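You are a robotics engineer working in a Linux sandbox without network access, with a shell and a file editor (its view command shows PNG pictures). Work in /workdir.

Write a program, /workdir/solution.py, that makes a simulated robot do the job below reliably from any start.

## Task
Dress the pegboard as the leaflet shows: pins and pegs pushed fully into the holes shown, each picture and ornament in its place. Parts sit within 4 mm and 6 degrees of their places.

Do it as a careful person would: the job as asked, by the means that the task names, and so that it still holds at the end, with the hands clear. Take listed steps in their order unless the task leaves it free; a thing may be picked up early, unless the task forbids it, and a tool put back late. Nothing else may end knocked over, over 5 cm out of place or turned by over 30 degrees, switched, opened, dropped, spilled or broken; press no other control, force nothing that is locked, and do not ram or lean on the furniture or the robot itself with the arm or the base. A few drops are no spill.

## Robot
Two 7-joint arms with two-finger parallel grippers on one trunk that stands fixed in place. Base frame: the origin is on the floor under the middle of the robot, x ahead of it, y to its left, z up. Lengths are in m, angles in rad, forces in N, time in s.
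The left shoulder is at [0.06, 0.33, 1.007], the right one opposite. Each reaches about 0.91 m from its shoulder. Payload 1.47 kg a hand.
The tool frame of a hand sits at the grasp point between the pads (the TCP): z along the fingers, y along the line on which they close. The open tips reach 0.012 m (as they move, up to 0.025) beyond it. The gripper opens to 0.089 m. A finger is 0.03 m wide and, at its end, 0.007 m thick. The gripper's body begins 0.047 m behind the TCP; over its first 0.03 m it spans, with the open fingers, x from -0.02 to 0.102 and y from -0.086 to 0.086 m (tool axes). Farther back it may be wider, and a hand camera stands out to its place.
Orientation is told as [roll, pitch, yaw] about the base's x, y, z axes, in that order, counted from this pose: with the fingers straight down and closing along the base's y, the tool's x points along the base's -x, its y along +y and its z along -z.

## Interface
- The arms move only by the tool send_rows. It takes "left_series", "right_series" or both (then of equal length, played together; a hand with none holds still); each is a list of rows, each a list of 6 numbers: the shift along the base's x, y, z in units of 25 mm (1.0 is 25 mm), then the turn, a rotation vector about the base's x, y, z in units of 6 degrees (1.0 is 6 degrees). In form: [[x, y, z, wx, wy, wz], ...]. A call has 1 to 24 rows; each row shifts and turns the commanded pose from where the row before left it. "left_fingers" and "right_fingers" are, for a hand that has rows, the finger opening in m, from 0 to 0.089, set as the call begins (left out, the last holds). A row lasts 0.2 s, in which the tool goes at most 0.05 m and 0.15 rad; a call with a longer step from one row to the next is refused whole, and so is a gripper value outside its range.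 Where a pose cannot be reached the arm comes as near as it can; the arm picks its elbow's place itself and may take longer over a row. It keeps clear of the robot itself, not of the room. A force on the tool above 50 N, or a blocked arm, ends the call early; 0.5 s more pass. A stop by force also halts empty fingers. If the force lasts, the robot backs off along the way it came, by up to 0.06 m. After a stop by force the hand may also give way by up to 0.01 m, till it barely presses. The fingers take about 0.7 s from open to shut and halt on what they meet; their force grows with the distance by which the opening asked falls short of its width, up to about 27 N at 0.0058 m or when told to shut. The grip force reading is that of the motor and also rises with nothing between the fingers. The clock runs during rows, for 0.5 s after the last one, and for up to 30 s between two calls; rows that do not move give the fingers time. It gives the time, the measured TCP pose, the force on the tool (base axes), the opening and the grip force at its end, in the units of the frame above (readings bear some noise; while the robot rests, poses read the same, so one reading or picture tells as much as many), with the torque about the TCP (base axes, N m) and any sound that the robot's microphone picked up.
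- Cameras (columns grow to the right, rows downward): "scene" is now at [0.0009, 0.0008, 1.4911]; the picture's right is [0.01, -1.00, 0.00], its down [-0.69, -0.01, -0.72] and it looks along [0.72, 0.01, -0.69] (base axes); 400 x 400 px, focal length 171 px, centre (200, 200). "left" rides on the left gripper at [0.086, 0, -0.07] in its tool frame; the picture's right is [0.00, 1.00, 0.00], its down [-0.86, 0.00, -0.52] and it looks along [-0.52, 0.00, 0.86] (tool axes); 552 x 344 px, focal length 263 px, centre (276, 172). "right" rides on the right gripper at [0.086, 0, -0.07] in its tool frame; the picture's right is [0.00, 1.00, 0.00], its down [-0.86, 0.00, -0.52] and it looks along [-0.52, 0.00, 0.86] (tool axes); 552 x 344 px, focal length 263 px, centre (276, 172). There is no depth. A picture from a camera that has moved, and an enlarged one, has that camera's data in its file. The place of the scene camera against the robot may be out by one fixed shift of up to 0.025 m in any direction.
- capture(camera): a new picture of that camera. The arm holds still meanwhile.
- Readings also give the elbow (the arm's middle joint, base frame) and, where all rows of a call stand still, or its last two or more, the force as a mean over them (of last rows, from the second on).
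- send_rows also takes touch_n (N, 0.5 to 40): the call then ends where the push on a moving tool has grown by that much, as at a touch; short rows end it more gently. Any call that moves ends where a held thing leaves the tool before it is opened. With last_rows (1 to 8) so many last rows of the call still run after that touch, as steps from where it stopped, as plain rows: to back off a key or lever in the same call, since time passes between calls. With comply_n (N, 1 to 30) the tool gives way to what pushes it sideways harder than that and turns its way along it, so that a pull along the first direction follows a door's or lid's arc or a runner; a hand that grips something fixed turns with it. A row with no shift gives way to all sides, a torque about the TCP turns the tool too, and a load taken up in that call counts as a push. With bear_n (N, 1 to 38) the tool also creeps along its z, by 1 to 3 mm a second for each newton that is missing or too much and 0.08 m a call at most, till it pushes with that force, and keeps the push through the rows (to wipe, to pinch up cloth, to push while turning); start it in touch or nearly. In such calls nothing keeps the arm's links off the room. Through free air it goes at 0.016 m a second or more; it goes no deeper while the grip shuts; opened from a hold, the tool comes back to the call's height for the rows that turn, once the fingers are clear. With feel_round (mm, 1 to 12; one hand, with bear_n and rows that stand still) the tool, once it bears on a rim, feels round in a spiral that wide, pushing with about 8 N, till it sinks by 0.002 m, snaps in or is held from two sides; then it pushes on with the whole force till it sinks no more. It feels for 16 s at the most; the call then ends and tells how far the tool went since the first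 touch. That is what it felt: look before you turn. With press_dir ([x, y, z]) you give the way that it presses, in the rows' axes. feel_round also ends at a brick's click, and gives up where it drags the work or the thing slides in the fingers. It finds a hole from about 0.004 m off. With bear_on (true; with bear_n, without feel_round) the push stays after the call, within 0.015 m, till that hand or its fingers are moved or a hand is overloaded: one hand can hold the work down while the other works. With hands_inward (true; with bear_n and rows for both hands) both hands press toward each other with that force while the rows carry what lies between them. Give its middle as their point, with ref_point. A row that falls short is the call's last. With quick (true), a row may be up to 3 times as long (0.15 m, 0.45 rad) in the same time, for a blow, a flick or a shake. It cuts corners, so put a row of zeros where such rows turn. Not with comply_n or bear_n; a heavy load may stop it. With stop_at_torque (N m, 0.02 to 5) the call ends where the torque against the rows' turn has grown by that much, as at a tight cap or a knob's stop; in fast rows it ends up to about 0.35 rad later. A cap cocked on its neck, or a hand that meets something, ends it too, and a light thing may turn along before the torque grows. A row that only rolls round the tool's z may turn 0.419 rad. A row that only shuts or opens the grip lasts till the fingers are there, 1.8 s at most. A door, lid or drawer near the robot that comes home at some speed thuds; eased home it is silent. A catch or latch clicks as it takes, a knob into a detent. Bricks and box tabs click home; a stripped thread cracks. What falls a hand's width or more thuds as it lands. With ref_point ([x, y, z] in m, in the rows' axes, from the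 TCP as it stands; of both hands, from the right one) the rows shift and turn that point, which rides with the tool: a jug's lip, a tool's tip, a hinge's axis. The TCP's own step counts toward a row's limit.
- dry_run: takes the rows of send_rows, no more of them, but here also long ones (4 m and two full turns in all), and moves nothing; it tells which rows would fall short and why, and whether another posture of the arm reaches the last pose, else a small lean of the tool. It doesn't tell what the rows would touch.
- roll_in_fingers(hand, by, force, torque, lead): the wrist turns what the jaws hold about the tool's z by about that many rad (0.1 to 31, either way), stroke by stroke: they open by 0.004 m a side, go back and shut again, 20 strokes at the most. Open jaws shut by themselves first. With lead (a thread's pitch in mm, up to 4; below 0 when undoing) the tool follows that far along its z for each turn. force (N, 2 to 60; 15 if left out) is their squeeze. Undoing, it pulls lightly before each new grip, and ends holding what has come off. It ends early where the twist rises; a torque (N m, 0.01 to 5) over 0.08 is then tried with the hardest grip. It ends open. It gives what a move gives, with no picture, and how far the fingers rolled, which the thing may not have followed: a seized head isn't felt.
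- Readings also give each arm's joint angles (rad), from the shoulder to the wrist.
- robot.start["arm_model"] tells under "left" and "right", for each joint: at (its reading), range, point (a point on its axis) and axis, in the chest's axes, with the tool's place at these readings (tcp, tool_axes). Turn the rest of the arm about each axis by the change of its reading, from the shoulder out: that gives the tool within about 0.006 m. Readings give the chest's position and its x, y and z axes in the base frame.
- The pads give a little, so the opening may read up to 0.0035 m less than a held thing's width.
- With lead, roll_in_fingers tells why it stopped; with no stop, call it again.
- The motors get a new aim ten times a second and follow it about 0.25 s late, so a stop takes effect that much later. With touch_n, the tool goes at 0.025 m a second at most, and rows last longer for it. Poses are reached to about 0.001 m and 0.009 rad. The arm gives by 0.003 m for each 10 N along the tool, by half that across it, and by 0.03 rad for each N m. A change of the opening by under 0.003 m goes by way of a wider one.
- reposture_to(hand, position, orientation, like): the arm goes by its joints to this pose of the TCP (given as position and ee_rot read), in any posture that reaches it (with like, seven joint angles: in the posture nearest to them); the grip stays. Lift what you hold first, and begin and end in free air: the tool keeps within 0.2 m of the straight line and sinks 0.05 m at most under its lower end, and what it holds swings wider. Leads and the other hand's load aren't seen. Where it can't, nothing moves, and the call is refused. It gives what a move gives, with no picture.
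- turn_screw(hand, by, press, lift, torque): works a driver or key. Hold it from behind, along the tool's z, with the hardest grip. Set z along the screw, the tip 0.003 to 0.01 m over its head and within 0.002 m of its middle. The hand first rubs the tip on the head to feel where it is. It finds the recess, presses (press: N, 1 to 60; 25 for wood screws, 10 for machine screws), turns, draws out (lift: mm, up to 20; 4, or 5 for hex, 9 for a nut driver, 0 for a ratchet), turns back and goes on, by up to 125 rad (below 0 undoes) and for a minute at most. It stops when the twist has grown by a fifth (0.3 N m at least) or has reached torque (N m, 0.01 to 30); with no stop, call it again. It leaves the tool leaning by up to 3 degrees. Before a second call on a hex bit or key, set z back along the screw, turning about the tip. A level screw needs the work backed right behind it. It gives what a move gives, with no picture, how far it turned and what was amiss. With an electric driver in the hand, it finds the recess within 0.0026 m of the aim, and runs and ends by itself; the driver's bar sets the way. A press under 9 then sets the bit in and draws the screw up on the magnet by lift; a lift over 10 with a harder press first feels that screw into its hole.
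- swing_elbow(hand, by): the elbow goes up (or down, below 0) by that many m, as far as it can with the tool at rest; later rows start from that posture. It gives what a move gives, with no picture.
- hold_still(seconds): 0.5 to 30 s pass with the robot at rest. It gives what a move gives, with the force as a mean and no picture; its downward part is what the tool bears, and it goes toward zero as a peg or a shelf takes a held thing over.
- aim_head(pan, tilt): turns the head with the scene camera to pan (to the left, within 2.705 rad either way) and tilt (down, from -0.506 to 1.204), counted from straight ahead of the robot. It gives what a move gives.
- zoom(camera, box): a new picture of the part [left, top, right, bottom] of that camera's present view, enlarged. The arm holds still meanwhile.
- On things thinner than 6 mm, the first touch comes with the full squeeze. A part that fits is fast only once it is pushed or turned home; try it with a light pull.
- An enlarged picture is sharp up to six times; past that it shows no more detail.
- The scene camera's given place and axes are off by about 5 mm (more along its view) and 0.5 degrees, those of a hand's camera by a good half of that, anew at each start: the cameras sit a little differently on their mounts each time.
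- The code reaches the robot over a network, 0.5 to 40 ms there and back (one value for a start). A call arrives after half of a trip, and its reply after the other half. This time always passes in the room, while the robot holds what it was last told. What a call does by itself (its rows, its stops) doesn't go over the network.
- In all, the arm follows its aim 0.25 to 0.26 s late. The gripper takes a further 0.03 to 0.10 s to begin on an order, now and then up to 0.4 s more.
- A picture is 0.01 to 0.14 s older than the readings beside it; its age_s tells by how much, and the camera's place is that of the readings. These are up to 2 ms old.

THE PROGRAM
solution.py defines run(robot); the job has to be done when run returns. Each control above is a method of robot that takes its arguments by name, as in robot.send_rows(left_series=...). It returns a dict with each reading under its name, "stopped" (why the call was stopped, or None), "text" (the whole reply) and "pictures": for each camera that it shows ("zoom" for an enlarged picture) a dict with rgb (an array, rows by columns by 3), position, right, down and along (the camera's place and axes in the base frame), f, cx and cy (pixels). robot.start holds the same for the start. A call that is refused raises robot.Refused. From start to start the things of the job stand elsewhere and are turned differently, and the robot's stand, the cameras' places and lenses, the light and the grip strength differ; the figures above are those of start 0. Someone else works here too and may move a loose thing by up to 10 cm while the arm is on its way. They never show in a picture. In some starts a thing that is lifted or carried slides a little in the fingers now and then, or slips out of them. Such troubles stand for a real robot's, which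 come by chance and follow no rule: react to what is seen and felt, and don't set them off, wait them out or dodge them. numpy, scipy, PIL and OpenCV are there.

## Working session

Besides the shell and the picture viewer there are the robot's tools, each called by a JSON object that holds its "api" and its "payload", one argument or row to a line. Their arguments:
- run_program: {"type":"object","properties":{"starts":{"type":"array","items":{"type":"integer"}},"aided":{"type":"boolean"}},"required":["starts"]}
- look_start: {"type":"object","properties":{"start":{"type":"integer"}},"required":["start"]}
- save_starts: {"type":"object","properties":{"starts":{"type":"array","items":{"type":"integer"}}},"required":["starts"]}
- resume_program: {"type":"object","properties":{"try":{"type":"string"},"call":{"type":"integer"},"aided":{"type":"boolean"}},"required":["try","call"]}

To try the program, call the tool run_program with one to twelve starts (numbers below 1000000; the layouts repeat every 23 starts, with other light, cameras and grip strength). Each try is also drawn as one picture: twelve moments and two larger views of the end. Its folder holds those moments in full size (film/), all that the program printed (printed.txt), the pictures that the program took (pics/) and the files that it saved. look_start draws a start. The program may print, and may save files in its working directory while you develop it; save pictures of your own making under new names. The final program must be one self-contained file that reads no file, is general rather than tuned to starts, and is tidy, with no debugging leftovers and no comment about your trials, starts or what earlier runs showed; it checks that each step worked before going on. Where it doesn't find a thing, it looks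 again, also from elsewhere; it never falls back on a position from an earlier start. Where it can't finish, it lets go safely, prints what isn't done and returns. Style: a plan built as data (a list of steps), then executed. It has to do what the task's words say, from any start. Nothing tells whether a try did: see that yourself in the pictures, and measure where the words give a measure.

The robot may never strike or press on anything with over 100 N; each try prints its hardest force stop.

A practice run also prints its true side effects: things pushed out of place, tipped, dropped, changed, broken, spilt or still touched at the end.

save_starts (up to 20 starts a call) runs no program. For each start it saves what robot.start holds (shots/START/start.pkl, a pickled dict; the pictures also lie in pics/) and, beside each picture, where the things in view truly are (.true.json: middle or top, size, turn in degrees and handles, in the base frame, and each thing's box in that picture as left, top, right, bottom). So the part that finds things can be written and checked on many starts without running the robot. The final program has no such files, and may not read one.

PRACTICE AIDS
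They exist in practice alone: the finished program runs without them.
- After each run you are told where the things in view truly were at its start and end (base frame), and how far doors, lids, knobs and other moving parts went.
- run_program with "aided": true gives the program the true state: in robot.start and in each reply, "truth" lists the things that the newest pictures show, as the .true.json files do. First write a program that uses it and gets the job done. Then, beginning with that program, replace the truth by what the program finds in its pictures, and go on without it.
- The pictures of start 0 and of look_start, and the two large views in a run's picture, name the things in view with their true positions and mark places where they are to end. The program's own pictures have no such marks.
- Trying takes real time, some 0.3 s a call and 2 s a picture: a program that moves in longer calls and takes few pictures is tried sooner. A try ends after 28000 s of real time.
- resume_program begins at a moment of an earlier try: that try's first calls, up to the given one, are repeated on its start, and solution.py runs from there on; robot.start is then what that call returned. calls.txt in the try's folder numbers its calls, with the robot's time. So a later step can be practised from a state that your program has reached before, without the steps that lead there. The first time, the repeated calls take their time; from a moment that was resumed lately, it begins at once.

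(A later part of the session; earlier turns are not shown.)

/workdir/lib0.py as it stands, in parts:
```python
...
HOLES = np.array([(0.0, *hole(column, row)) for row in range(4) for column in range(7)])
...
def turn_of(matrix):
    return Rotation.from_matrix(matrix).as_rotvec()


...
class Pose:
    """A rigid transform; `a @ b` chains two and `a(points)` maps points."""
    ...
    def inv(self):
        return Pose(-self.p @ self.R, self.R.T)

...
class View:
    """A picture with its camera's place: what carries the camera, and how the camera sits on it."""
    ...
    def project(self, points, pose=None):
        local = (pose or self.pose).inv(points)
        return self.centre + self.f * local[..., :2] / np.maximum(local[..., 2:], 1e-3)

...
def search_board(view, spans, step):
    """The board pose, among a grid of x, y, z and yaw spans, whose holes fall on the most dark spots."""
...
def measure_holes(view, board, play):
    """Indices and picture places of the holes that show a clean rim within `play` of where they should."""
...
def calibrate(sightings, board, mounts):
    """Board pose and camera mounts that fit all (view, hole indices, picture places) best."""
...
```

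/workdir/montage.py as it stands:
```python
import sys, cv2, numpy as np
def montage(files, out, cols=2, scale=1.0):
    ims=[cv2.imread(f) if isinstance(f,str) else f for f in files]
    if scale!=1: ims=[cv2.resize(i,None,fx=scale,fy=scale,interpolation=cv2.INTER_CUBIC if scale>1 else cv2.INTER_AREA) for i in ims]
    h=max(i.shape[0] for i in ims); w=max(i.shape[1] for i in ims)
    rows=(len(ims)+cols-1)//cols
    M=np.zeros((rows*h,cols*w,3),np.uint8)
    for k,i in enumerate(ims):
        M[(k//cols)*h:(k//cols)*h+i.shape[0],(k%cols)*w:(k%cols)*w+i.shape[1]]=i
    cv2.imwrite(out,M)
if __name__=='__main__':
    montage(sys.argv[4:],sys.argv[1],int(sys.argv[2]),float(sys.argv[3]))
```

{"api": "run_program", "payload": {
  "starts": [0,1,2,3,4,5,6,7,8,9,10,11],
  "aided": true
}}

```text
start 0: the program ran to its end; ended at 96 s after 64 calls; force stops 0; side effects: none; picture: runs/012_start0/film.png
truly, at the start (base frame, m): black shelf peg middle [0.59, -0.195, 0.794], turned -87.0 degrees; black shelf peg middle [0.592, -0.243, 0.794], turned -87.0 degrees; black shelf peg middle [0.595, -0.291, 0.794], turned -87.0 degrees; black shelf peg middle [0.597, -0.339, 0.794], turned -87.0 degrees; little oak shelf middle [0.563, -0.031, 0.749], turned -97.0 degrees; little oak shelf middle [0.665, -0.034, 0.749], turned -88.0 degrees; brass picture pin middle [0.725, -0.064, 0.766], turned -101.0 degrees; black-framed fern miniature middle [0.607, 0.362, 0.748], turned -106.0 degrees; brass picture pin middle [0.74, -0.128, 0.766], turned -72.0 degrees; gold-framed house miniature middle [0.596, 0.196, 0.748], turned -88.0 degrees; brass picture pin middle [0.554, -0.365, 0.778], turned 132.0 degrees; white-framed pear miniature middle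 [0.584, 0.117, 0.748], turned -90.0 degrees; brass picture pin middle [0.649, -0.288, 0.766], turned 159.0 degrees; red-framed boat miniature middle [0.583, 0.48, 0.748], turned -89.0 degrees; brass picture pin middle [0.563, -0.461, 0.766], turned -142.0 degrees; green-framed poppy miniature middle [0.601, 0.275, 0.748], turned -90.0 degrees
truly, at the end (base frame, m): black shelf peg middle [0.595, -0.291, 0.794], turned -87.0 degrees; black shelf peg middle [0.597, -0.339, 0.794], turned -87.0 degrees; little oak shelf middle [0.563, -0.031, 0.749], turned -97.0 degrees; little oak shelf middle [0.665, -0.034, 0.749], turned -88.0 degrees; brass picture pin middle [0.725, -0.064, 0.766], turned -101.0 degrees; black-framed fern miniature middle [0.607, 0.362, 0.748], turned -106.0 degrees; brass picture pin middle [0.74, -0.128, 0.766], turned -72.0 degrees; gold-framed house miniature middle [0.596, 0.196, 0.748], turned -88.0 degrees; brass picture pin middle [0.554, -0.365, 0.778], turned 132.0 degrees; white-framed pear miniature middle [0.584, 0.117, 0.748], turned -90.0 degrees; brass picture pin middle [0.649, -0.288, 0.766], turned 159.0 degrees; red-framed boat miniature middle [0.583, 0.48, 0.748], turned -89.0 degrees; brass picture pin middle [0.563, -0.461, 0.766], turned -142.0 degrees; green-framed poppy miniature middle [0.601, 0.275, 0.748], turned -90.0 degrees; little blue vase middle [0.686, 0.116, 0.77], turned -49.0 degrees; little cream candle middle [0.704, -0.382, 0.764], turned 158.0 degrees

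start 1: the program ran to its end; ended at 91 s after 61 calls; force stops 0; side effects: none; picture: runs/012_start1/film.png
truly, at the start (base frame, m): black shelf peg middle [0.612, -0.313, 0.794], turned -90.0 degrees; black shelf peg middle [0.612, -0.361, 0.794], turned -90.0 degrees; black shelf peg middle [0.612, -0.409, 0.794], turned -90.0 degrees; black shelf peg middle [0.612, -0.457, 0.794], turned -90.0 degrees; little oak shelf middle [0.552, -0.158, 0.749], turned -88.0 degrees; little oak shelf middle [0.739, -0.064, 0.749], turned -79.0 degrees; brass picture pin middle [0.716, -0.384, 0.766], turned 112.0 degrees; black-framed fern miniature middle [0.591, 0.276, 0.748], turned -91.0 degrees; brass picture pin middle [0.525, 0.002, 0.766], turned -135.0 degrees; gold-framed house miniature middle [0.587, 0.074, 0.748], turned -91.0 degrees; brass picture pin middle [0.75, -0.188, 0.766], turned 77.0 degrees; white-framed pear miniature middle [0.613, -0.016, 0.748], turned -97.0 degrees; brass picture pin middle [0.53, -0.357, 0.766], turned -5.0 degrees; red-framed boat miniature middle [0.659, 0.361, 0.748], turned -89.0 degrees; brass picture pin middle [0.529, -0.455, 0.766], turned -136.0 degrees; green-framed poppy miniature middle [0.581, 0.189, 0.748], turned -88.0 degrees
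truly, at the end (base frame, m): black shelf peg middle [0.612, -0.313, 0.794], turned -90.0 degrees; black shelf peg middle [0.612, -0.361, 0.794], turned -90.0 degrees; black shelf peg middle [0.612, -0.409, 0.794], turned -90.0 degrees; black shelf peg middle [0.612, -0.457, 0.794], turned -90.0 degrees; little oak shelf middle [0.552, -0.158, 0.749], turned -88.0 degrees; little oak shelf middle [0.739, -0.064, 0.749], turned -79.0 degrees; brass picture pin middle [0.716, -0.384, 0.766], turned 112.0 degrees; black-framed fern miniature middle [0.591, 0.276, 0.748], turned -91.0 degrees; gold-framed house miniature middle [0.587, 0.074, 0.748], turned -91.0 degrees; white-framed pear miniature middle [0.613, -0.016, 0.748], turned -97.0 degrees; brass picture pin middle [0.53, -0.357, 0.766], turned -5.0 degrees; red-framed boat miniature middle [0.659, 0.361, 0.748], turned -89.0 degrees; brass picture pin middle [0.529, -0.455, 0.766], turned -136.0 degrees; green-framed poppy miniature middle [0.581, 0.189, 0.748], turned -88.0 degrees; little blue vase middle [0.651, 0.475, 0.77], turned 48.0 degrees; little cream candle middle [0.679, -0.449, 0.764], turned -126.0 degrees
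no top2 left 0.14

start 2: the program ran to its end; ended at 94 s after 64 calls; force stops 0; side effects: none; picture: runs/012_start2/film.png
truly, at the start (base frame, m): black shelf peg middle [0.592, -0.298, 0.794], turned -87.0 degrees; black shelf peg middle [0.595, -0.346, 0.794], turned -87.0 degrees; black shelf peg middle [0.597, -0.394, 0.794], turned -87.0 degrees; black shelf peg middle [0.6, -0.441, 0.794], turned -87.0 degrees; little oak shelf middle [0.579, -0.147, 0.749], turned -88.0 degrees; little oak shelf middle [0.662, -0.138, 0.749], turned -86.0 degrees; brass picture pin middle [0.727, -0.199, 0.766], turned -90.0 degrees; black-framed fern miniature middle [0.603, 0.26, 0.748], turned -95.0 degrees; brass picture pin middle [0.561, -0.513, 0.766], turned -174.0 degrees; gold-framed house miniature middle [0.581, 0.099, 0.748], turned -87.0 degrees; brass picture pin middle [0.663, -0.314, 0.748], turned -1.0 degrees; white-framed pear miniature middle [0.576, 0.02, 0.748], turned -92.0 degrees; brass picture pin middle [0.761, -0.314, 0.748], turned -179.0 degrees; red-framed boat miniature middle [0.598, 0.359, 0.748], turned -108.0 degrees; brass picture pin middle [0.65, -0.328, 0.766], turned 112.0 degrees; green-framed poppy miniature middle [0.601, 0.175, 0.748], turned -90.0 degrees
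truly, at the end (base frame, m): black shelf peg middle [0.592, -0.298, 0.794], turned -87.0 degrees; black shelf peg middle [0.595, -0.346, 0.794], turned -87.0 degrees; black shelf peg middle [0.597, -0.394, 0.794], turned -87.0 degrees; black shelf peg middle [0.6, -0.441, 0.794], turned -87.0 degrees; little oak shelf middle [0.579, -0.147, 0.749], turned -88.0 degrees; little oak shelf middle [0.662, -0.138, 0.749], turned -86.0 degrees; brass picture pin middle [0.727, -0.199, 0.766], turned -90.0 degrees; black-framed fern miniature middle [0.603, 0.26, 0.748], turned -95.0 degrees; brass picture pin middle [0.561, -0.513, 0.766], turned -174.0 degrees; gold-framed house miniature middle [0.581, 0.099, 0.748], turned -87.0 degrees; brass picture pin middle [0.663, -0.314, 0.748], turned -1.0 degrees; white-framed pear miniature middle [0.576, 0.02, 0.748], turned -92.0 degrees; brass picture pin middle [0.761, -0.314, 0.748], turned -179.0 degrees; red-framed boat miniature middle [0.598, 0.359, 0.748], turned -108.0 degrees; brass picture pin middle [0.65, -0.328, 0.766], turned 112.0 degrees; green-framed poppy miniature middle [0.601, 0.175, 0.748], turned -90.0 degrees

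start 3: the program ran to its end; ended at 82 s after 59 calls; force stops 0; side effects: none; picture: runs/012_start3/film.png
truly, at the start (base frame, m): black shelf peg middle [0.612, -0.113, 0.794], turned -90.0 degrees; black shelf peg middle [0.612, -0.161, 0.794], turned -90.0 degrees; black shelf peg middle [0.612, -0.209, 0.794], turned -90.0 degrees; black shelf peg middle [0.612, -0.257, 0.794], turned -90.0 degrees; little oak shelf middle [0.573, 0.064, 0.749], turned -80.0 degrees; little oak shelf middle [0.674, 0.073, 0.749], turned -87.0 degrees; brass picture pin middle [0.752, 0.139, 0.766], turned -97.0 degrees; black-framed fern miniature middle [0.627, 0.474, 0.748], turned -89.0 degrees; brass picture pin middle [0.609, -0.344, 0.766], turned -25.0 degrees; gold-framed house miniature middle [0.594, 0.29, 0.748], turned -93.0 degrees; brass picture pin middle [0.516, -0.211, 0.766], turned 78.0 degrees; white-framed pear miniature middle [0.576, 0.208, 0.748], turned -92.0 degrees; brass picture pin middle [0.726, -0.051, 0.772], turned -1.0 degrees; red-framed boat miniature middle [0.581, 0.572, 0.748], turned -103.0 degrees; brass picture pin middle [0.747, -0.195, 0.766], turned -132.0 degrees; green-framed poppy miniature middle [0.622, 0.389, 0.748], turned -92.0 degrees
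truly, at the end (base frame, m): black shelf peg middle [0.612, -0.257, 0.794], turned -90.0 degrees; little oak shelf middle [0.573, 0.064, 0.749], turned -80.0 degrees; little oak shelf middle [0.674, 0.073, 0.749], turned -87.0 degrees; brass picture pin middle [0.752, 0.139, 0.766], turned -97.0 degrees; black-framed fern miniature middle [0.627, 0.474, 0.748], turned -89.0 degrees; brass picture pin middle [0.609, -0.344, 0.766], turned -25.0 degrees; gold-framed house miniature middle [0.594, 0.29, 0.748], turned -93.0 degrees; brass picture pin middle [0.516, -0.211, 0.766], turned 78.0 degrees; white-framed pear miniature middle [0.576, 0.208, 0.748], turned -92.0 degrees; brass picture pin middle [0.726, -0.051, 0.772], turned -1.0 degrees; red-framed boat miniature middle [0.581, 0.572, 0.748], turned -103.0 degrees; green-framed poppy miniature middle [0.622, 0.389, 0.748], turned -92.0 degrees; little blue vase middle [0.716, 0.376, 0.77], turned 76.0 degrees; little cream candle middle [0.677, -0.271, 0.764], turned -160.0 degrees; little potted cactus middle [0.712, 0.222, 0.77], turned 153.0 degrees; little yellow urn middle [0.682, 0.65, 0.766], turned -85.0 degrees
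no top2 left 0.42
no top2 right 0.14

start 4: the program ran to its end; ended at 98 s after 64 calls; force stops 0; side effects: none; picture: runs/012_start4/film.png
truly, at the start (base frame, m): black shelf peg middle [0.632, -0.306, 0.794], turned -88.0 degrees; black shelf peg middle [0.634, -0.354, 0.794], turned -88.0 degrees; black shelf peg middle [0.636, -0.402, 0.794], turned -88.0 degrees; black shelf peg middle [0.638, -0.45, 0.794], turned -88.0 degrees; little oak shelf middle [0.589, -0.13, 0.749], turned -90.0 degrees; little oak shelf middle [0.667, -0.129, 0.749], turned -91.0 degrees; brass picture pin middle [0.659, -0.007, 0.766], turned 176.0 degrees; black-framed fern miniature middle [0.627, 0.268, 0.748], turned -89.0 degrees; brass picture pin middle [0.691, -0.431, 0.766], turned 46.0 degrees; gold-framed house miniature middle [0.592, 0.086, 0.748], turned -102.0 degrees; brass picture pin middle [0.757, -0.198, 0.766], turned 43.0 degrees; white-framed pear miniature middle [0.705, 0.047, 0.748], turned -86.0 degrees; brass picture pin middle [0.604, -0.533, 0.766], turned 39.0 degrees; red-framed boat miniature middle [0.582, 0.343, 0.748], turned -89.0 degrees; brass picture pin middle [0.704, -0.317, 0.766], turned -11.0 degrees; green-framed poppy miniature middle [0.614, 0.179, 0.748], turned -80.0 degrees
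truly, at the end (base frame, m): black shelf peg middle [0.632, -0.306, 0.794], turned -88.0 degrees; black shelf peg middle [0.634, -0.354, 0.794], turned -88.0 degrees; black shelf peg middle [0.636, -0.402, 0.794], turned -88.0 degrees; black shelf peg middle [0.638, -0.45, 0.794], turned -88.0 degrees; little oak shelf middle [0.589, -0.13, 0.749], turned -90.0 degrees; little oak shelf middle [0.667, -0.129, 0.749], turned -91.0 degrees; brass picture pin middle [0.659, -0.007, 0.766], turned 176.0 degrees; black-framed fern miniature middle [0.627, 0.268, 0.748], turned -89.0 degrees; brass picture pin middle [0.691, -0.431, 0.766], turned 46.0 degrees; gold-framed house miniature middle [0.592, 0.086, 0.748], turned -102.0 degrees; brass picture pin middle [0.757, -0.198, 0.766], turned 43.0 degrees; white-framed pear miniature middle [0.705, 0.047, 0.748], turned -86.0 degrees; brass picture pin middle [0.604, -0.533, 0.766], turned 39.0 degrees; red-framed boat miniature middle [0.582, 0.343, 0.748], turned -89.0 degrees; brass picture pin middle [0.704, -0.317, 0.766], turned -11.0 degrees; green-framed poppy miniature middle [0.614, 0.179, 0.748], turned -80.0 degrees

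start 5: the program ran to its end; ended at 95 s after 64 calls; force stops 0; side effects: none; picture: runs/012_start5/film.png
truly, at the start (base frame, m): black shelf peg middle [0.583, -0.118, 0.794], turned -90.0 degrees; black shelf peg middle [0.583, -0.166, 0.794], turned -90.0 degrees; black shelf peg middle [0.583, -0.214, 0.794], turned -90.0 degrees; black shelf peg middle [0.583, -0.262, 0.794], turned -90.0 degrees; little oak shelf middle [0.568, 0.066, 0.749], turned 93.0 degrees; little oak shelf middle [0.712, 0.165, 0.749], turned 82.0 degrees; brass picture pin middle [0.616, -0.049, 0.766], turned 65.0 degrees; black-framed fern miniature middle [0.647, 0.466, 0.748], turned -91.0 degrees; brass picture pin middle [0.762, -0.232, 0.766], turned 16.0 degrees; gold-framed house miniature middle [0.589, 0.286, 0.748], turned -102.0 degrees; brass picture pin middle [0.656, -0.09, 0.766], turned 76.0 degrees; white-framed pear miniature middle [0.582, 0.201, 0.748], turned -91.0 degrees; brass picture pin middle [0.709, -0.255, 0.766], turned 177.0 degrees; red-framed boat miniature middle [0.599, 0.589, 0.748], turned -80.0 degrees; brass picture pin middle [0.671, -0.003, 0.766], turned -177.0 degrees; green-framed poppy miniature middle [0.58, 0.38, 0.748], turned -97.0 degrees
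truly, at the end (base frame, m): black shelf peg middle [0.583, -0.262, 0.794], turned -90.0 degrees; little oak shelf middle [0.568, 0.066, 0.749], turned 93.0 degrees; little oak shelf middle [0.712, 0.165, 0.749], turned 82.0 degrees; brass picture pin middle [0.616, -0.049, 0.766], turned 65.0 degrees; black-framed fern miniature middle [0.647, 0.466, 0.748], turned -91.0 degrees; gold-framed house miniature middle [0.589, 0.286, 0.748], turned -102.0 degrees; brass picture pin middle [0.656, -0.09, 0.766], turned 76.0 degrees; white-framed pear miniature middle [0.582, 0.201, 0.748], turned -91.0 degrees; red-framed boat miniature middle [0.599, 0.589, 0.748], turned -80.0 degrees; brass picture pin middle [0.671, -0.003, 0.766], turned -177.0 degrees; green-framed poppy miniature middle [0.58, 0.38, 0.748], turned -97.0 degrees; little blue vase middle [0.756, 0.531, 0.77], turned -82.0 degrees; little cream candle middle [0.651, -0.354, 0.764], turned 176.0 degrees; little potted cactus middle [0.711, 0.398, 0.77], turned -90.0 degrees; little yellow urn middle [0.686, 0.666, 0.766], turned 91.0 degrees
no top2 right 0.14

start 6: the program ran to its end; ended at 95 s after 64 calls; force stops 0; side effects: none; picture: runs/012_start6/film.png
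truly, at the start (base frame, m): black shelf peg middle [0.622, -0.282, 0.794], turned -91.0 degrees; black shelf peg middle [0.622, -0.33, 0.794], turned -91.0 degrees; black shelf peg middle [0.621, -0.378, 0.794], turned -91.0 degrees; black shelf peg middle [0.62, -0.426, 0.794], turned -91.0 degrees; little oak shelf middle [0.583, -0.092, 0.749], turned -87.0 degrees; little oak shelf middle [0.731, -0.072, 0.749], turned 76.0 degrees; brass picture pin middle [0.652, 0.087, 0.766], turned 57.0 degrees; black-framed fern miniature middle [0.612, 0.326, 0.748], turned -91.0 degrees; brass picture pin middle [0.646, -0.171, 0.766], turned -99.0 degrees; gold-framed house miniature middle [0.601, 0.137, 0.748], turned -90.0 degrees; brass picture pin middle [0.518, -0.194, 0.766], turned 98.0 degrees; white-framed pear miniature middle [0.593, 0.067, 0.748], turned -90.0 degrees; brass picture pin middle [0.535, -0.463, 0.766], turned 28.0 degrees; red-framed boat miniature middle [0.696, 0.464, 0.748], turned -109.0 degrees; brass picture pin middle [0.732, -0.397, 0.766], turned -127.0 degrees; green-framed poppy miniature middle [0.596, 0.231, 0.748], turned -99.0 degrees
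truly, at the end (base frame, m): black shelf peg middle [0.622, -0.282, 0.794], turned -91.0 degrees; black shelf peg middle [0.622, -0.33, 0.794], turned -91.0 degrees; black shelf peg middle [0.621, -0.378, 0.794], turned -91.0 degrees; black shelf peg middle [0.62, -0.426, 0.794], turned -91.0 degrees; little oak shelf middle [0.583, -0.092, 0.749], turned -87.0 degrees; little oak shelf middle [0.731, -0.072, 0.749], turned 76.0 degrees; brass picture pin middle [0.652, 0.087, 0.766], turned 57.0 degrees; black-framed fern miniature middle [0.612, 0.326, 0.748], turned -91.0 degrees; brass picture pin middle [0.646, -0.171, 0.766], turned -99.0 degrees; gold-framed house miniature middle [0.601, 0.137, 0.748], turned -90.0 degrees; brass picture pin middle [0.518, -0.194, 0.766], turned 98.0 degrees; white-framed pear miniature middle [0.593, 0.067, 0.748], turned -90.0 degrees; brass picture pin middle [0.535, -0.463, 0.766], turned 28.0 degrees; red-framed boat miniature middle [0.696, 0.464, 0.748], turned -109.0 degrees; brass picture pin middle [0.732, -0.397, 0.766], turned -127.0 degrees; green-framed poppy miniature middle [0.596, 0.231, 0.748], turned -99.0 degrees

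start 7: the program ran to its end; ended at 88 s after 61 calls; force stops 0; side effects: none; picture: runs/012_start7/film.png
truly, at the start (base frame, m): black shelf peg middle [0.609, -0.319, 0.794], turned -90.0 degrees; black shelf peg middle [0.609, -0.367, 0.794], turned -90.0 degrees; black shelf peg middle [0.609, -0.415, 0.794], turned -90.0 degrees; black shelf peg middle [0.609, -0.463, 0.794], turned -90.0 degrees; little oak shelf middle [0.588, -0.131, 0.749], turned -93.0 degrees; little oak shelf middle [0.669, -0.132, 0.749], turned -89.0 degrees; brass picture pin middle [0.65, -0.465, 0.766], turned -89.0 degrees; black-framed fern miniature middle [0.579, 0.261, 0.748], turned -95.0 degrees; brass picture pin middle [0.582, -0.514, 0.767], turned -36.0 degrees; gold-framed house miniature middle [0.594, 0.079, 0.748], turned -91.0 degrees; brass picture pin middle [0.518, -0.375, 0.766], turned 127.0 degrees; white-framed pear miniature middle [0.596, 0.003, 0.748], turned -90.0 degrees; brass picture pin middle [0.728, -0.471, 0.766], turned -59.0 degrees; red-framed boat miniature middle [0.652, 0.355, 0.748], turned -96.0 degrees; brass picture pin middle [0.584, -0.258, 0.766], turned -96.0 degrees; green-framed poppy miniature middle [0.706, 0.233, 0.748], turned -94.0 degrees
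truly, at the end (base frame, m): black shelf peg middle [0.609, -0.319, 0.794], turned -90.0 degrees; black shelf peg middle [0.609, -0.367, 0.794], turned -90.0 degrees; black shelf peg middle [0.609, -0.415, 0.794], turned -90.0 degrees; black shelf peg middle [0.609, -0.463, 0.794], turned -90.0 degrees; little oak shelf middle [0.588, -0.131, 0.749], turned -93.0 degrees; little oak shelf middle [0.669, -0.132, 0.749], turned -89.0 degrees; black-framed fern miniature middle [0.579, 0.261, 0.748], turned -95.0 degrees; brass picture pin middle [0.582, -0.514, 0.767], turned -36.0 degrees; gold-framed house miniature middle [0.594, 0.079, 0.748], turned -91.0 degrees; brass picture pin middle [0.518, -0.375, 0.766], turned 127.0 degrees; white-framed pear miniature middle [0.596, 0.003, 0.748], turned -90.0 degrees; brass picture pin middle [0.728, -0.471, 0.766], turned -59.0 degrees; red-framed boat miniature middle [0.652, 0.355, 0.748], turned -96.0 degrees; brass picture pin middle [0.584, -0.258, 0.766], turned -96.0 degrees; green-framed poppy miniature middle [0.706, 0.233, 0.748], turned -94.0 degrees; little blue vase middle [0.722, 0.476, 0.77], turned 21.0 degrees
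no top2 left 0.14

start 8: the program ran to its end; ended at 95 s after 64 calls; force stops 0; side effects: none; picture: runs/012_start8/film.png
truly, at the start (base frame, m): black shelf peg middle [0.627, -0.29, 0.794], turned -88.0 degrees; black shelf peg middle [0.629, -0.338, 0.794], turned -88.0 degrees; black shelf peg middle [0.631, -0.386, 0.794], turned -88.0 degrees; black shelf peg middle [0.632, -0.434, 0.794], turned -88.0 degrees; little oak shelf middle [0.578, -0.14, 0.749], turned -90.0 degrees; little oak shelf middle [0.689, -0.12, 0.749], turned -90.0 degrees; brass picture pin middle [0.637, -0.555, 0.766], turned 32.0 degrees; black-framed fern miniature middle [0.644, 0.258, 0.748], turned -82.0 degrees; brass picture pin middle [0.753, -0.169, 0.766], turned 26.0 degrees; gold-framed house miniature middle [0.587, 0.08, 0.748], turned -91.0 degrees; brass picture pin middle [0.756, -0.42, 0.766], turned -148.0 degrees; white-framed pear miniature middle [0.579, -0.004, 0.748], turned -86.0 degrees; brass picture pin middle [0.513, -0.186, 0.766], turned 99.0 degrees; red-framed boat miniature middle [0.587, 0.356, 0.748], turned -78.0 degrees; brass picture pin middle [0.601, -0.524, 0.766], turned 148.0 degrees; green-framed poppy miniature middle [0.596, 0.173, 0.748], turned -92.0 degrees
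truly, at the end (base frame, m): black shelf peg middle [0.627, -0.29, 0.794], turned -88.0 degrees; black shelf peg middle [0.629, -0.338, 0.794], turned -88.0 degrees; black shelf peg middle [0.631, -0.386, 0.794], turned -88.0 degrees; black shelf peg middle [0.632, -0.434, 0.794], turned -88.0 degrees; little oak shelf middle [0.578, -0.14, 0.749], turned -90.0 degrees; little oak shelf middle [0.689, -0.12, 0.749], turned -90.0 degrees; black-framed fern miniature middle [0.644, 0.258, 0.748], turned -82.0 degrees; brass picture pin middle [0.753, -0.169, 0.766], turned 26.0 degrees; gold-framed house miniature middle [0.587, 0.08, 0.748], turned -91.0 degrees; brass picture pin middle [0.756, -0.42, 0.766], turned -148.0 degrees; white-framed pear miniature middle [0.579, -0.004, 0.748], turned -86.0 degrees; brass picture pin middle [0.513, -0.186, 0.766], turned 99.0 degrees; red-framed boat miniature middle [0.587, 0.356, 0.748], turned -78.0 degrees; brass picture pin middle [0.601, -0.524, 0.766], turned 148.0 degrees; green-framed poppy miniature middle [0.596, 0.173, 0.748], turned -92.0 degrees; little blue vase middle [0.709, 0.05, 0.77], turned -31.0 degrees

start 9: the program ran to its end; ended at 86 s after 63 calls; force stops 0; side effects: none; picture: runs/012_start9/film.png
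truly, at the start (base frame, m): black shelf peg middle [0.601, -0.036, 0.794], turned -95.0 degrees; black shelf peg middle [0.597, -0.084, 0.794], turned -95.0 degrees; black shelf peg middle [0.593, -0.132, 0.794], turned -95.0 degrees; black shelf peg middle [0.589, -0.179, 0.794], turned -95.0 degrees; little oak shelf middle [0.539, 0.145, 0.749], turned 89.0 degrees; little oak shelf middle [0.767, 0.173, 0.749], turned -86.0 degrees; brass picture pin middle [0.625, 0.079, 0.766], turned -139.0 degrees; black-framed fern miniature middle [0.593, 0.568, 0.748], turned -85.0 degrees; brass picture pin middle [0.598, 0.188, 0.766], turned -138.0 degrees; gold-framed house miniature middle [0.578, 0.381, 0.748], turned -85.0 degrees; brass picture pin middle [0.648, 0.14, 0.766], turned 61.0 degrees; white-framed pear miniature middle [0.607, 0.286, 0.748], turned -85.0 degrees; brass picture pin middle [0.6, -0.259, 0.766], turned -176.0 degrees; red-framed boat miniature middle [0.579, 0.694, 0.748], turned -81.0 degrees; brass picture pin middle [0.713, -0.14, 0.766], turned 5.0 degrees; green-framed poppy miniature middle [0.64, 0.481, 0.748], turned -85.0 degrees
truly, at the end (base frame, m): black shelf peg middle [0.601, -0.036, 0.794], turned -95.0 degrees; black shelf peg middle [0.597, -0.084, 0.794], turned -95.0 degrees; black shelf peg middle [0.593, -0.132, 0.794], turned -95.0 degrees; black shelf peg middle [0.589, -0.179, 0.794], turned -95.0 degrees; little oak shelf middle [0.539, 0.145, 0.749], turned 89.0 degrees; little oak shelf middle [0.767, 0.173, 0.749], turned -86.0 degrees; brass picture pin middle [0.625, 0.079, 0.766], turned -139.0 degrees; black-framed fern miniature middle [0.593, 0.568, 0.748], turned -85.0 degrees; brass picture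 pin middle [0.598, 0.188, 0.766], turned -138.0 degrees; gold-framed house miniature middle [0.578, 0.381, 0.748], turned -85.0 degrees; brass picture pin middle [0.648, 0.14, 0.766], turned 61.0 degrees; white-framed pear miniature middle [0.607, 0.286, 0.748], turned -85.0 degrees; brass picture pin middle [0.6, -0.259, 0.766], turned -176.0 degrees; red-framed boat miniature middle [0.579, 0.694, 0.748], turned -81.0 degrees; green-framed poppy miniature middle [0.64, 0.481, 0.748], turned -85.0 degrees; little blue vase middle [0.712, 0.305, 0.77], turned 67.0 degrees
no top2 right 0.14

start 10: the program ran to its end; ended at 97 s after 65 calls; force stops 0; side effects: none; picture: runs/012_start10/film.png
truly, at the start (base frame, m): black shelf peg middle [0.607, -0.238, 0.794], turned -89.0 degrees; black shelf peg middle [0.608, -0.286, 0.794], turned -89.0 degrees; black shelf peg middle [0.609, -0.334, 0.794], turned -89.0 degrees; black shelf peg middle [0.61, -0.382, 0.794], turned -89.0 degrees; little oak shelf middle [0.577, -0.077, 0.749], turned -89.0 degrees; little oak shelf middle [0.683, -0.035, 0.749], turned -93.0 degrees; brass picture pin middle [0.729, -0.165, 0.772], turned 121.0 degrees; black-framed fern miniature middle [0.619, 0.361, 0.748], turned -92.0 degrees; brass picture pin middle [0.671, -0.242, 0.766], turned 7.0 degrees; gold-framed house miniature middle [0.584, 0.18, 0.748], turned -86.0 degrees; brass picture pin middle [0.713, -0.312, 0.766], turned -20.0 degrees; white-framed pear miniature middle [0.577, 0.089, 0.748], turned -119.0 degrees; brass picture pin middle [0.659, -0.184, 0.766], turned -51.0 degrees; red-framed boat miniature middle [0.69, 0.468, 0.748], turned -89.0 degrees; brass picture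 pin middle [0.515, -0.432, 0.766], turned 127.0 degrees; green-framed poppy miniature middle [0.601, 0.285, 0.748], turned -89.0 degrees
truly, at the end (base frame, m): black shelf peg middle [0.608, -0.286, 0.794], turned -89.0 degrees; black shelf peg middle [0.609, -0.334, 0.794], turned -89.0 degrees; black shelf peg middle [0.61, -0.382, 0.794], turned -89.0 degrees; little oak shelf middle [0.577, -0.077, 0.749], turned -89.0 degrees; little oak shelf middle [0.683, -0.035, 0.749], turned -93.0 degrees; brass picture pin middle [0.729, -0.165, 0.772], turned 121.0 degrees; black-framed fern miniature middle [0.619, 0.361, 0.748], turned -92.0 degrees; gold-framed house miniature middle [0.584, 0.18, 0.748], turned -86.0 degrees; brass picture pin middle [0.713, -0.312, 0.766], turned -20.0 degrees; white-framed pear miniature middle [0.577, 0.089, 0.748], turned -119.0 degrees; brass picture pin middle [0.659, -0.184, 0.766], turned -51.0 degrees; red-framed boat miniature middle [0.69, 0.468, 0.748], turned -89.0 degrees; brass picture pin middle [0.515, -0.432, 0.766], turned 127.0 degrees; green-framed poppy miniature middle [0.601, 0.285, 0.748], turned -89.0 degrees; little blue vase middle [0.741, 0.375, 0.77], turned 124.0 degrees; little cream candle middle [0.765, -0.332, 0.764], turned 16.0 degrees

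start 11: the program ran to its end; ended at 96 s after 65 calls; force stops 0; side effects: none; picture: runs/012_start11/film.png
truly, at the start (base frame, m): black shelf peg middle [0.633, -0.196, 0.794], turned -92.0 degrees; black shelf peg middle [0.631, -0.244, 0.794], turned -92.0 degrees; black shelf peg middle [0.629, -0.292, 0.794], turned -92.0 degrees; black shelf peg middle [0.627, -0.34, 0.794], turned -92.0 degrees; little oak shelf middle [0.578, -0.04, 0.749], turned -90.0 degrees; little oak shelf middle [0.668, -0.04, 0.749], turned -90.0 degrees; brass picture pin middle [0.528, -0.261, 0.766], turned 118.0 degrees; black-framed fern miniature middle [0.633, 0.359, 0.748], turned -102.0 degrees; brass picture pin middle [0.658, -0.433, 0.766], turned -30.0 degrees; gold-framed house miniature middle [0.6, 0.183, 0.748], turned -79.0 degrees; brass picture pin middle [0.735, -0.098, 0.748], turned 4.0 degrees; white-framed pear miniature middle [0.578, 0.099, 0.748], turned -89.0 degrees; brass picture pin middle [0.526, -0.03, 0.766], turned -141.0 degrees; red-framed boat miniature middle [0.616, 0.46, 0.748], turned -69.0 degrees; brass picture pin middle [0.526, -0.3, 0.766], turned 111.0 degrees; green-framed poppy miniature middle [0.601, 0.275, 0.748], turned -90.0 degrees
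truly, at the end (base frame, m): black shelf peg middle [0.633, -0.196, 0.794], turned -92.0 degrees; black shelf peg middle [0.629, -0.292, 0.794], turned -92.0 degrees; black shelf peg middle [0.627, -0.34, 0.794], turned -92.0 degrees; little oak shelf middle [0.578, -0.04, 0.749], turned -90.0 degrees; little oak shelf middle [0.668, -0.04, 0.749], turned -90.0 degrees; brass picture pin middle [0.528, -0.261, 0.766], turned 118.0 degrees; black-framed fern miniature middle [0.633, 0.359, 0.748], turned -102.0 degrees; brass picture pin middle [0.658, -0.433, 0.766], turned -30.0 degrees; gold-framed house miniature middle [0.6, 0.183, 0.748], turned -79.0 degrees; brass picture pin middle [0.735, -0.098, 0.748], turned 4.0 degrees; white-framed pear miniature middle [0.578, 0.099, 0.748], turned -89.0 degrees; brass picture pin middle [0.526, -0.03, 0.766], turned -141.0 degrees; red-framed boat miniature middle [0.616, 0.46, 0.748], turned -69.0 degrees; brass picture pin middle [0.526, -0.3, 0.766], turned 111.0 degrees; green-framed poppy miniature middle [0.601, 0.275, 0.748], turned -90.0 degrees; little blue vase middle [0.746, 0.401, 0.77], turned 153.0 degrees
```

```bash
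cd /workdir
cat > t_cal.py <<'E'
from lib0 import *
import pickle,time,sys,os
np.set_printoptions(precision=4, suppress=True, linewidth=170)
def load(s, verbose=False):
    D=pickle.load(open(f'runs/012_start{s}/log.pkl','rb')); L=D['log']; mounts={k:Pose(*m) for k,m in D['mounts'].items()}
    V=[(l['tag'],View(l['cam'],l['pic'],Pose(*l['carrier']),mounts)) for l in L]
    truth=[]
    for l in L:
        for t in l['truth'] or []:
            if not any(u['name']==t['name'] and np.allclose(u['centre'],t['centre'],atol=0.004) for u in truth): truth.append(t)
    cache=f'v/cal{s}.pkl'
    if os.path.exists(cache) and not verbose:
        b,c=pickle.load(open(cache,'rb')); b=Pose(*b); mounts.update({k:Pose(*m) for k,m in c.items()}); return V,b,truth
    v=[v for t,v in V if t=='search'][0]
    b,sc=search_board(v, [(0.72, 0.95), (-0.2, 0.35), (1.0, 1.1), (-0.08, 0.08)], 0.004)
    B=[v for t,v in V if t=='board']; S=[]
    bs,_=search_board(B[0],[(c-0.024,c+0.024) for c in b.p]+[(0,0)],0.002)
    S.append((B[0],*measure_holes(B[0],bs,0.006)))
    bh,sc=search_board(B[1],[(c-0.04,c+0.04) for c in b.p]+[(-0.04,0.04)],0.002)
    for v in B[1:]:
        bv,_=search_board(v,[(c-0.012,c+0.012) for c in bh.p]+[(0,0)],0.002)
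        S.append((v,*measure_holes(v,bv,0.005)))
    m0=dict(mounts); b,c,e=calibrate(S,bh,mounts); mounts.update(c)
    pickle.dump(((b.p,b.R),{k:(m.p,m.R) for k,m in c.items()}),open(cache,'wb'))
    if verbose:
        print(s,[len(s[1]) for s in S],b.p,turn_of(b.R)[2].round(4),round(e,2),'rms',np.array([np.sqrt(np.mean((v.project(b(HOLES[i]))-p)**2)).round(2) for v,i,p in S if len(i)]))
        print('    ',*[f"{k} {((m0[k].inv@c[k]).p*1000).round(1)} {(turn_of((m0[k].inv@c[k]).R)*1000).round(1)}" for k in c], len(truth))
    return V,b,truth
if __name__=='__main__':
    for s in range(12): load(s,True)
E
python t_cal.py; python - <<'E'
from t_cal import *
from montage import montage
ims=[]
for s in range(12):
    V,b,t=load(s); ims.append([v.rgb[:,:,::-1] for t,v in V if t=='top'][2])
montage(ims,'v/a.png',3)
E
```

```text
0 [26, 27, 23, 19, 12, 27, 24, 19, 10] [0.8051 0.03   1.0451] 0.0005 0.28 rms [0.08 0.09 0.14 0.15 0.2  0.09 0.11 0.12 0.19]
     left [ 0.6  3.9 -2.9] [ 1.7 -0.2 -0.1] right [-1.5 -0.4 -2.1] [-3.3 -4.8 -4. ] scene [-6.4  9.3 10.3] [ 2.1 -2.9 -5.3] 22
1 [24, 27, 23, 15, 7, 27, 21, 17, 7] [ 0.8048 -0.0701  1.0452] -0.0006 0.43 rms [0.08 0.14 0.21 0.18 0.44 0.16 0.19 0.16 0.21]
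     left [-0.2 -1.2  3.7] [-1.7  5.4 -2.9] right [1.7 3.2 1.8] [-2.5 -0.1  0.2] scene [ 7.9 12.6 -4. ] [-1.8  1.7 -4.8] 22
2 [26, 28, 23, 18, 12, 28, 24, 20, 12] [ 0.8048 -0.0699  1.0451] 0.001 0.36 rms [0.07 0.1  0.24 0.27 0.26 0.12 0.12 0.15 0.29]
     left [-3.9 -0.6  2.9] [3.7 0.9 3.4] right [-0.9 -1.8 -0.1] [ 0.2 -0.9 -0.1] scene [ 4.7  8.7 13.6] [3.4 0.9 1.6] 17
3 [28, 28, 24, 20, 11, 28, 24, 19, 10] [0.8051 0.13   1.045 ] -0.0008 0.35 rms [0.11 0.16 0.22 0.2  0.3  0.14 0.15 0.17 0.38]
     left [ 5.8  0.3 -0.7] [-6.8  1.6 -2. ] right [-2.3  0.5 -1.8] [-0.7  0.5  2.4] scene [ 5.3 18.6  2.1] [ 2.4 -0.9 -1.3] 21
4 [25, 27, 23, 20, 12, 28, 23, 18, 11] [ 0.8049 -0.07    1.0452] 0.0002 0.39 rms [0.08 0.17 0.14 0.19 0.25 0.14 0.13 0.22 0.23]
     left [-0.9  1.2 -0.5] [-1.5 -2.1 -0.7] right [1.  2.3 2.6] [-0.2 -0.9 -1.2] scene [ 7.8  6.9 12.6] [ 4.8 -2.4 -3.8] 17
5 [27, 28, 24, 17, 12, 27, 24, 19, 12] [0.8049 0.1302 1.0451] 0.0005 0.3 rms [0.07 0.13 0.17 0.21 0.26 0.12 0.14 0.15 0.18]
     left [ 0.8  0.7 -2. ] [-1.3  2.4  1.3] right [ 3.  -0.7 -2. ] [-3.2 -0.6 -0. ] scene [-7.2  4.9 22. ] [ 0.6  3.6 -1.1] 22
6 [25, 26, 22, 19, 11, 27, 24, 18, 9] [ 0.8048 -0.0201  1.0453] -0.0004 0.32 rms [0.08 0.2  0.22 0.18 0.28 0.11 0.17 0.15 0.24]
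     left [-2.9  1.1  3. ] [ 2.5  1.  -4.7] right [ 1.4 -1.3 -6.9] [3.3 0.6 5.5] scene [14.3 12.  -1.7] [-1.9  0.3  5.4] 21
7 [25, 26, 24, 17, 7, 27, 24, 18, 5] [ 0.8051 -0.07    1.045 ] -0.0001 0.24 rms [0.08 0.12 0.17 0.15 0.18 0.1  0.13 0.15 0.37]
     left [-0.2  2.4  0.1] [-1.7 -1.1 -0.2] right [-1.8 -0.6 -1. ] [-1.  -2.9  0.2] scene [ 4.3 25.7 -4. ] [-8.4 -6.6  0.5] 20
8 [25, 23, 24, 18, 10, 27, 24, 18, 11] [ 0.8046 -0.07    1.0452] 0.0008 0.34 rms [0.08 0.11 0.12 0.17 0.24 0.13 0.17 0.19 0.31]
     left [-0.3 -0.8 -3.2] [-3.2 -4.3 -2.2] right [ 2.5  2.7 -2.5] [ 6.7  5.  -1.7] scene [ 1.8  2.3 17.6] [-5.6 -1.9  2.2] 22
9 [27, 28, 20, 21, 12, 28, 24, 20, 12] [0.8052 0.23   1.045 ] -0.0005 0.36 rms [0.08 0.12 0.18 0.16 0.18 0.12 0.14 0.17 0.17]
     left [ 0.9  0.8 -1.3] [-2.  -0.1 -3.1] right [ 0.8 -0.2 -1.1] [-4.4  5.3 -1.6] scene [-7.   5.6 16. ] [-2.5 -1.9  5.5] 18
10 [26, 28, 21, 15, 12, 28, 24, 18, 11] [0.8051 0.03   1.0451] -0.0 0.43 rms [0.08 0.11 0.2  0.23 0.33 0.19 0.22 0.17 0.23]
     left [ 1.5 -1.4 -0.1] [ 0.5 -3.9 -3.5] right [-2.5  4.   0.6] [8.1 5.  2.8] scene [ 6.2  6.4 17.7] [-3.1 -2.2 -4.8] 20
11 [26, 28, 24, 21, 11, 27, 24, 18, 12] [0.8045 0.03   1.0452] 0.0012 0.34 rms [0.08 0.11 0.13 0.17 0.19 0.15 0.12 0.16 0.25]
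     left [ 1.8 -3.5  0.2] [-0.6 -1.7  4.6] right [-1.2 -0.   1.3] [-1.   2.4 -0.4] scene [-13.    6.9  13.8] [-3.4 -3.9  3.3] 22
```

View /workdir/v/a.png

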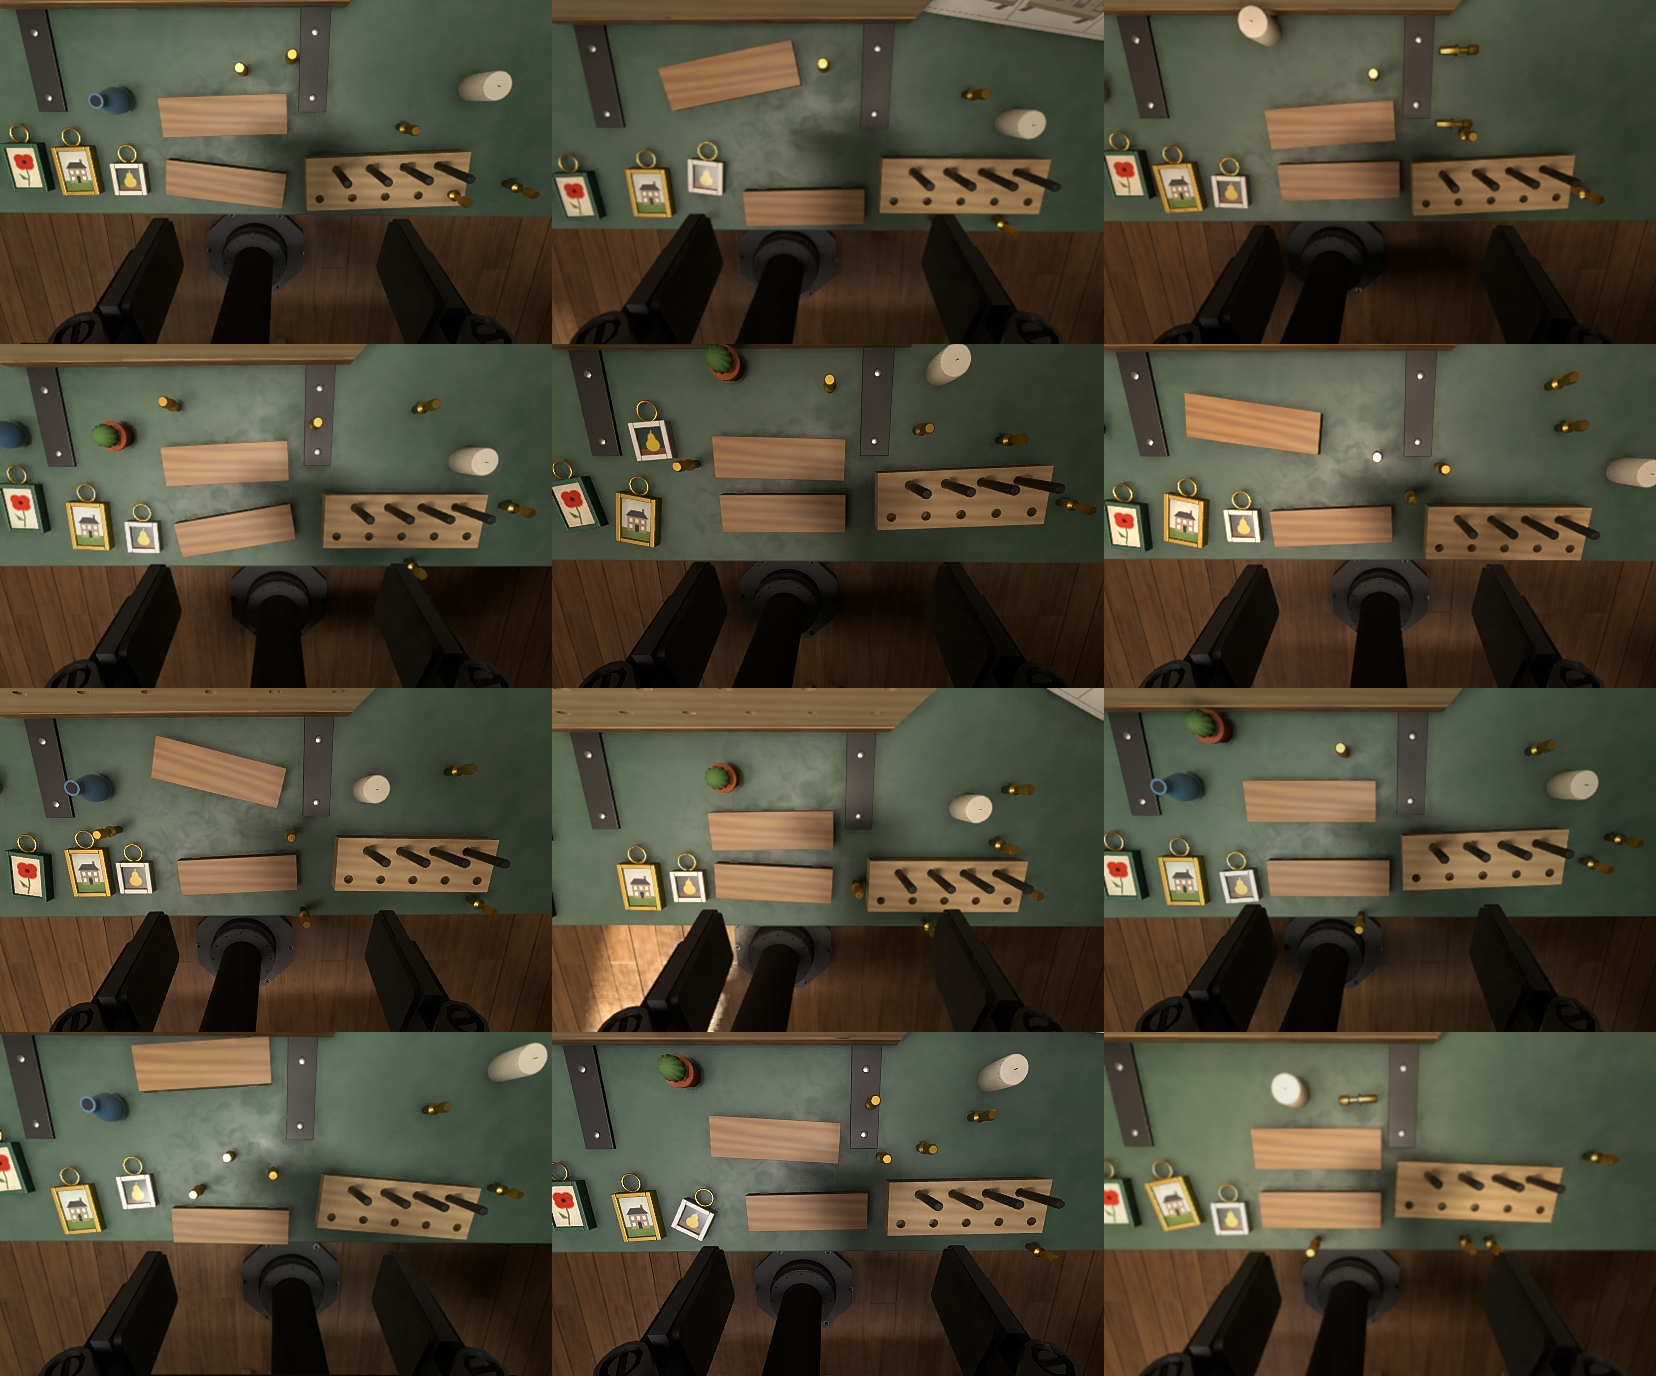

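```bash
cd /workdir && python - <<'E'
from t_cal import *
from montage import montage
import collections
S=collections.defaultdict(set)
for s in range(12):
    V,b,T=load(s)
    for t in T: S[t['name']].add((tuple(t['size']),tuple(t['foot_top_z'])))
for k,v in S.items(): print(k,v)
V,b,T=load(0)
ims=[v.rgb[:,:,::-1] for t,v in V if t=='table']
montage(ims,'v/a.png',4)
ims=[v.rgb[:,:,::-1] for t,v in V if t=='top2']
montage([cv2.imread('v/a.png')[:, :1104], *[np.hstack(ims[:2]),np.hstack(ims[2:])]],'v/b.png',1)
E
```

```text
black shelf peg {((0.012, 0.012, 0.084), (0.752, 0.836))}
little oak shelf {((0.18, 0.056, 0.018), (0.74, 0.758))}
brass picture pin {((0.016, 0.016, 0.053), (0.752, 0.805)), ((0.016, 0.016, 0.053), (0.746, 0.799)), ((0.016, 0.016, 0.053), (0.74, 0.793)), ((0.016, 0.016, 0.053), (0.736, 0.76))}
black-framed fern miniature {((0.058, 0.016, 0.104), (0.74, 0.756))}
gold-framed house miniature {((0.058, 0.016, 0.104), (0.74, 0.756))}
white-framed pear miniature {((0.05, 0.016, 0.078), (0.74, 0.756))}
red-framed boat miniature {((0.058, 0.016, 0.104), (0.74, 0.756))}
green-framed poppy miniature {((0.058, 0.016, 0.104), (0.74, 0.756))}
little blue vase {((0.038, 0.038, 0.06), (0.74, 0.8))}
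little cream candle {((0.036, 0.036, 0.049), (0.74, 0.789))}
little potted cactus {((0.039, 0.039, 0.06), (0.74, 0.8))}
little yellow urn {((0.04, 0.04, 0.052), (0.74, 0.792))}
peg block {((0.23, 0.08, 0.028), (0.74, 0.768))}
leaflet {((0.42, 0.193, 0.265), (0.74, 1.005))}
```

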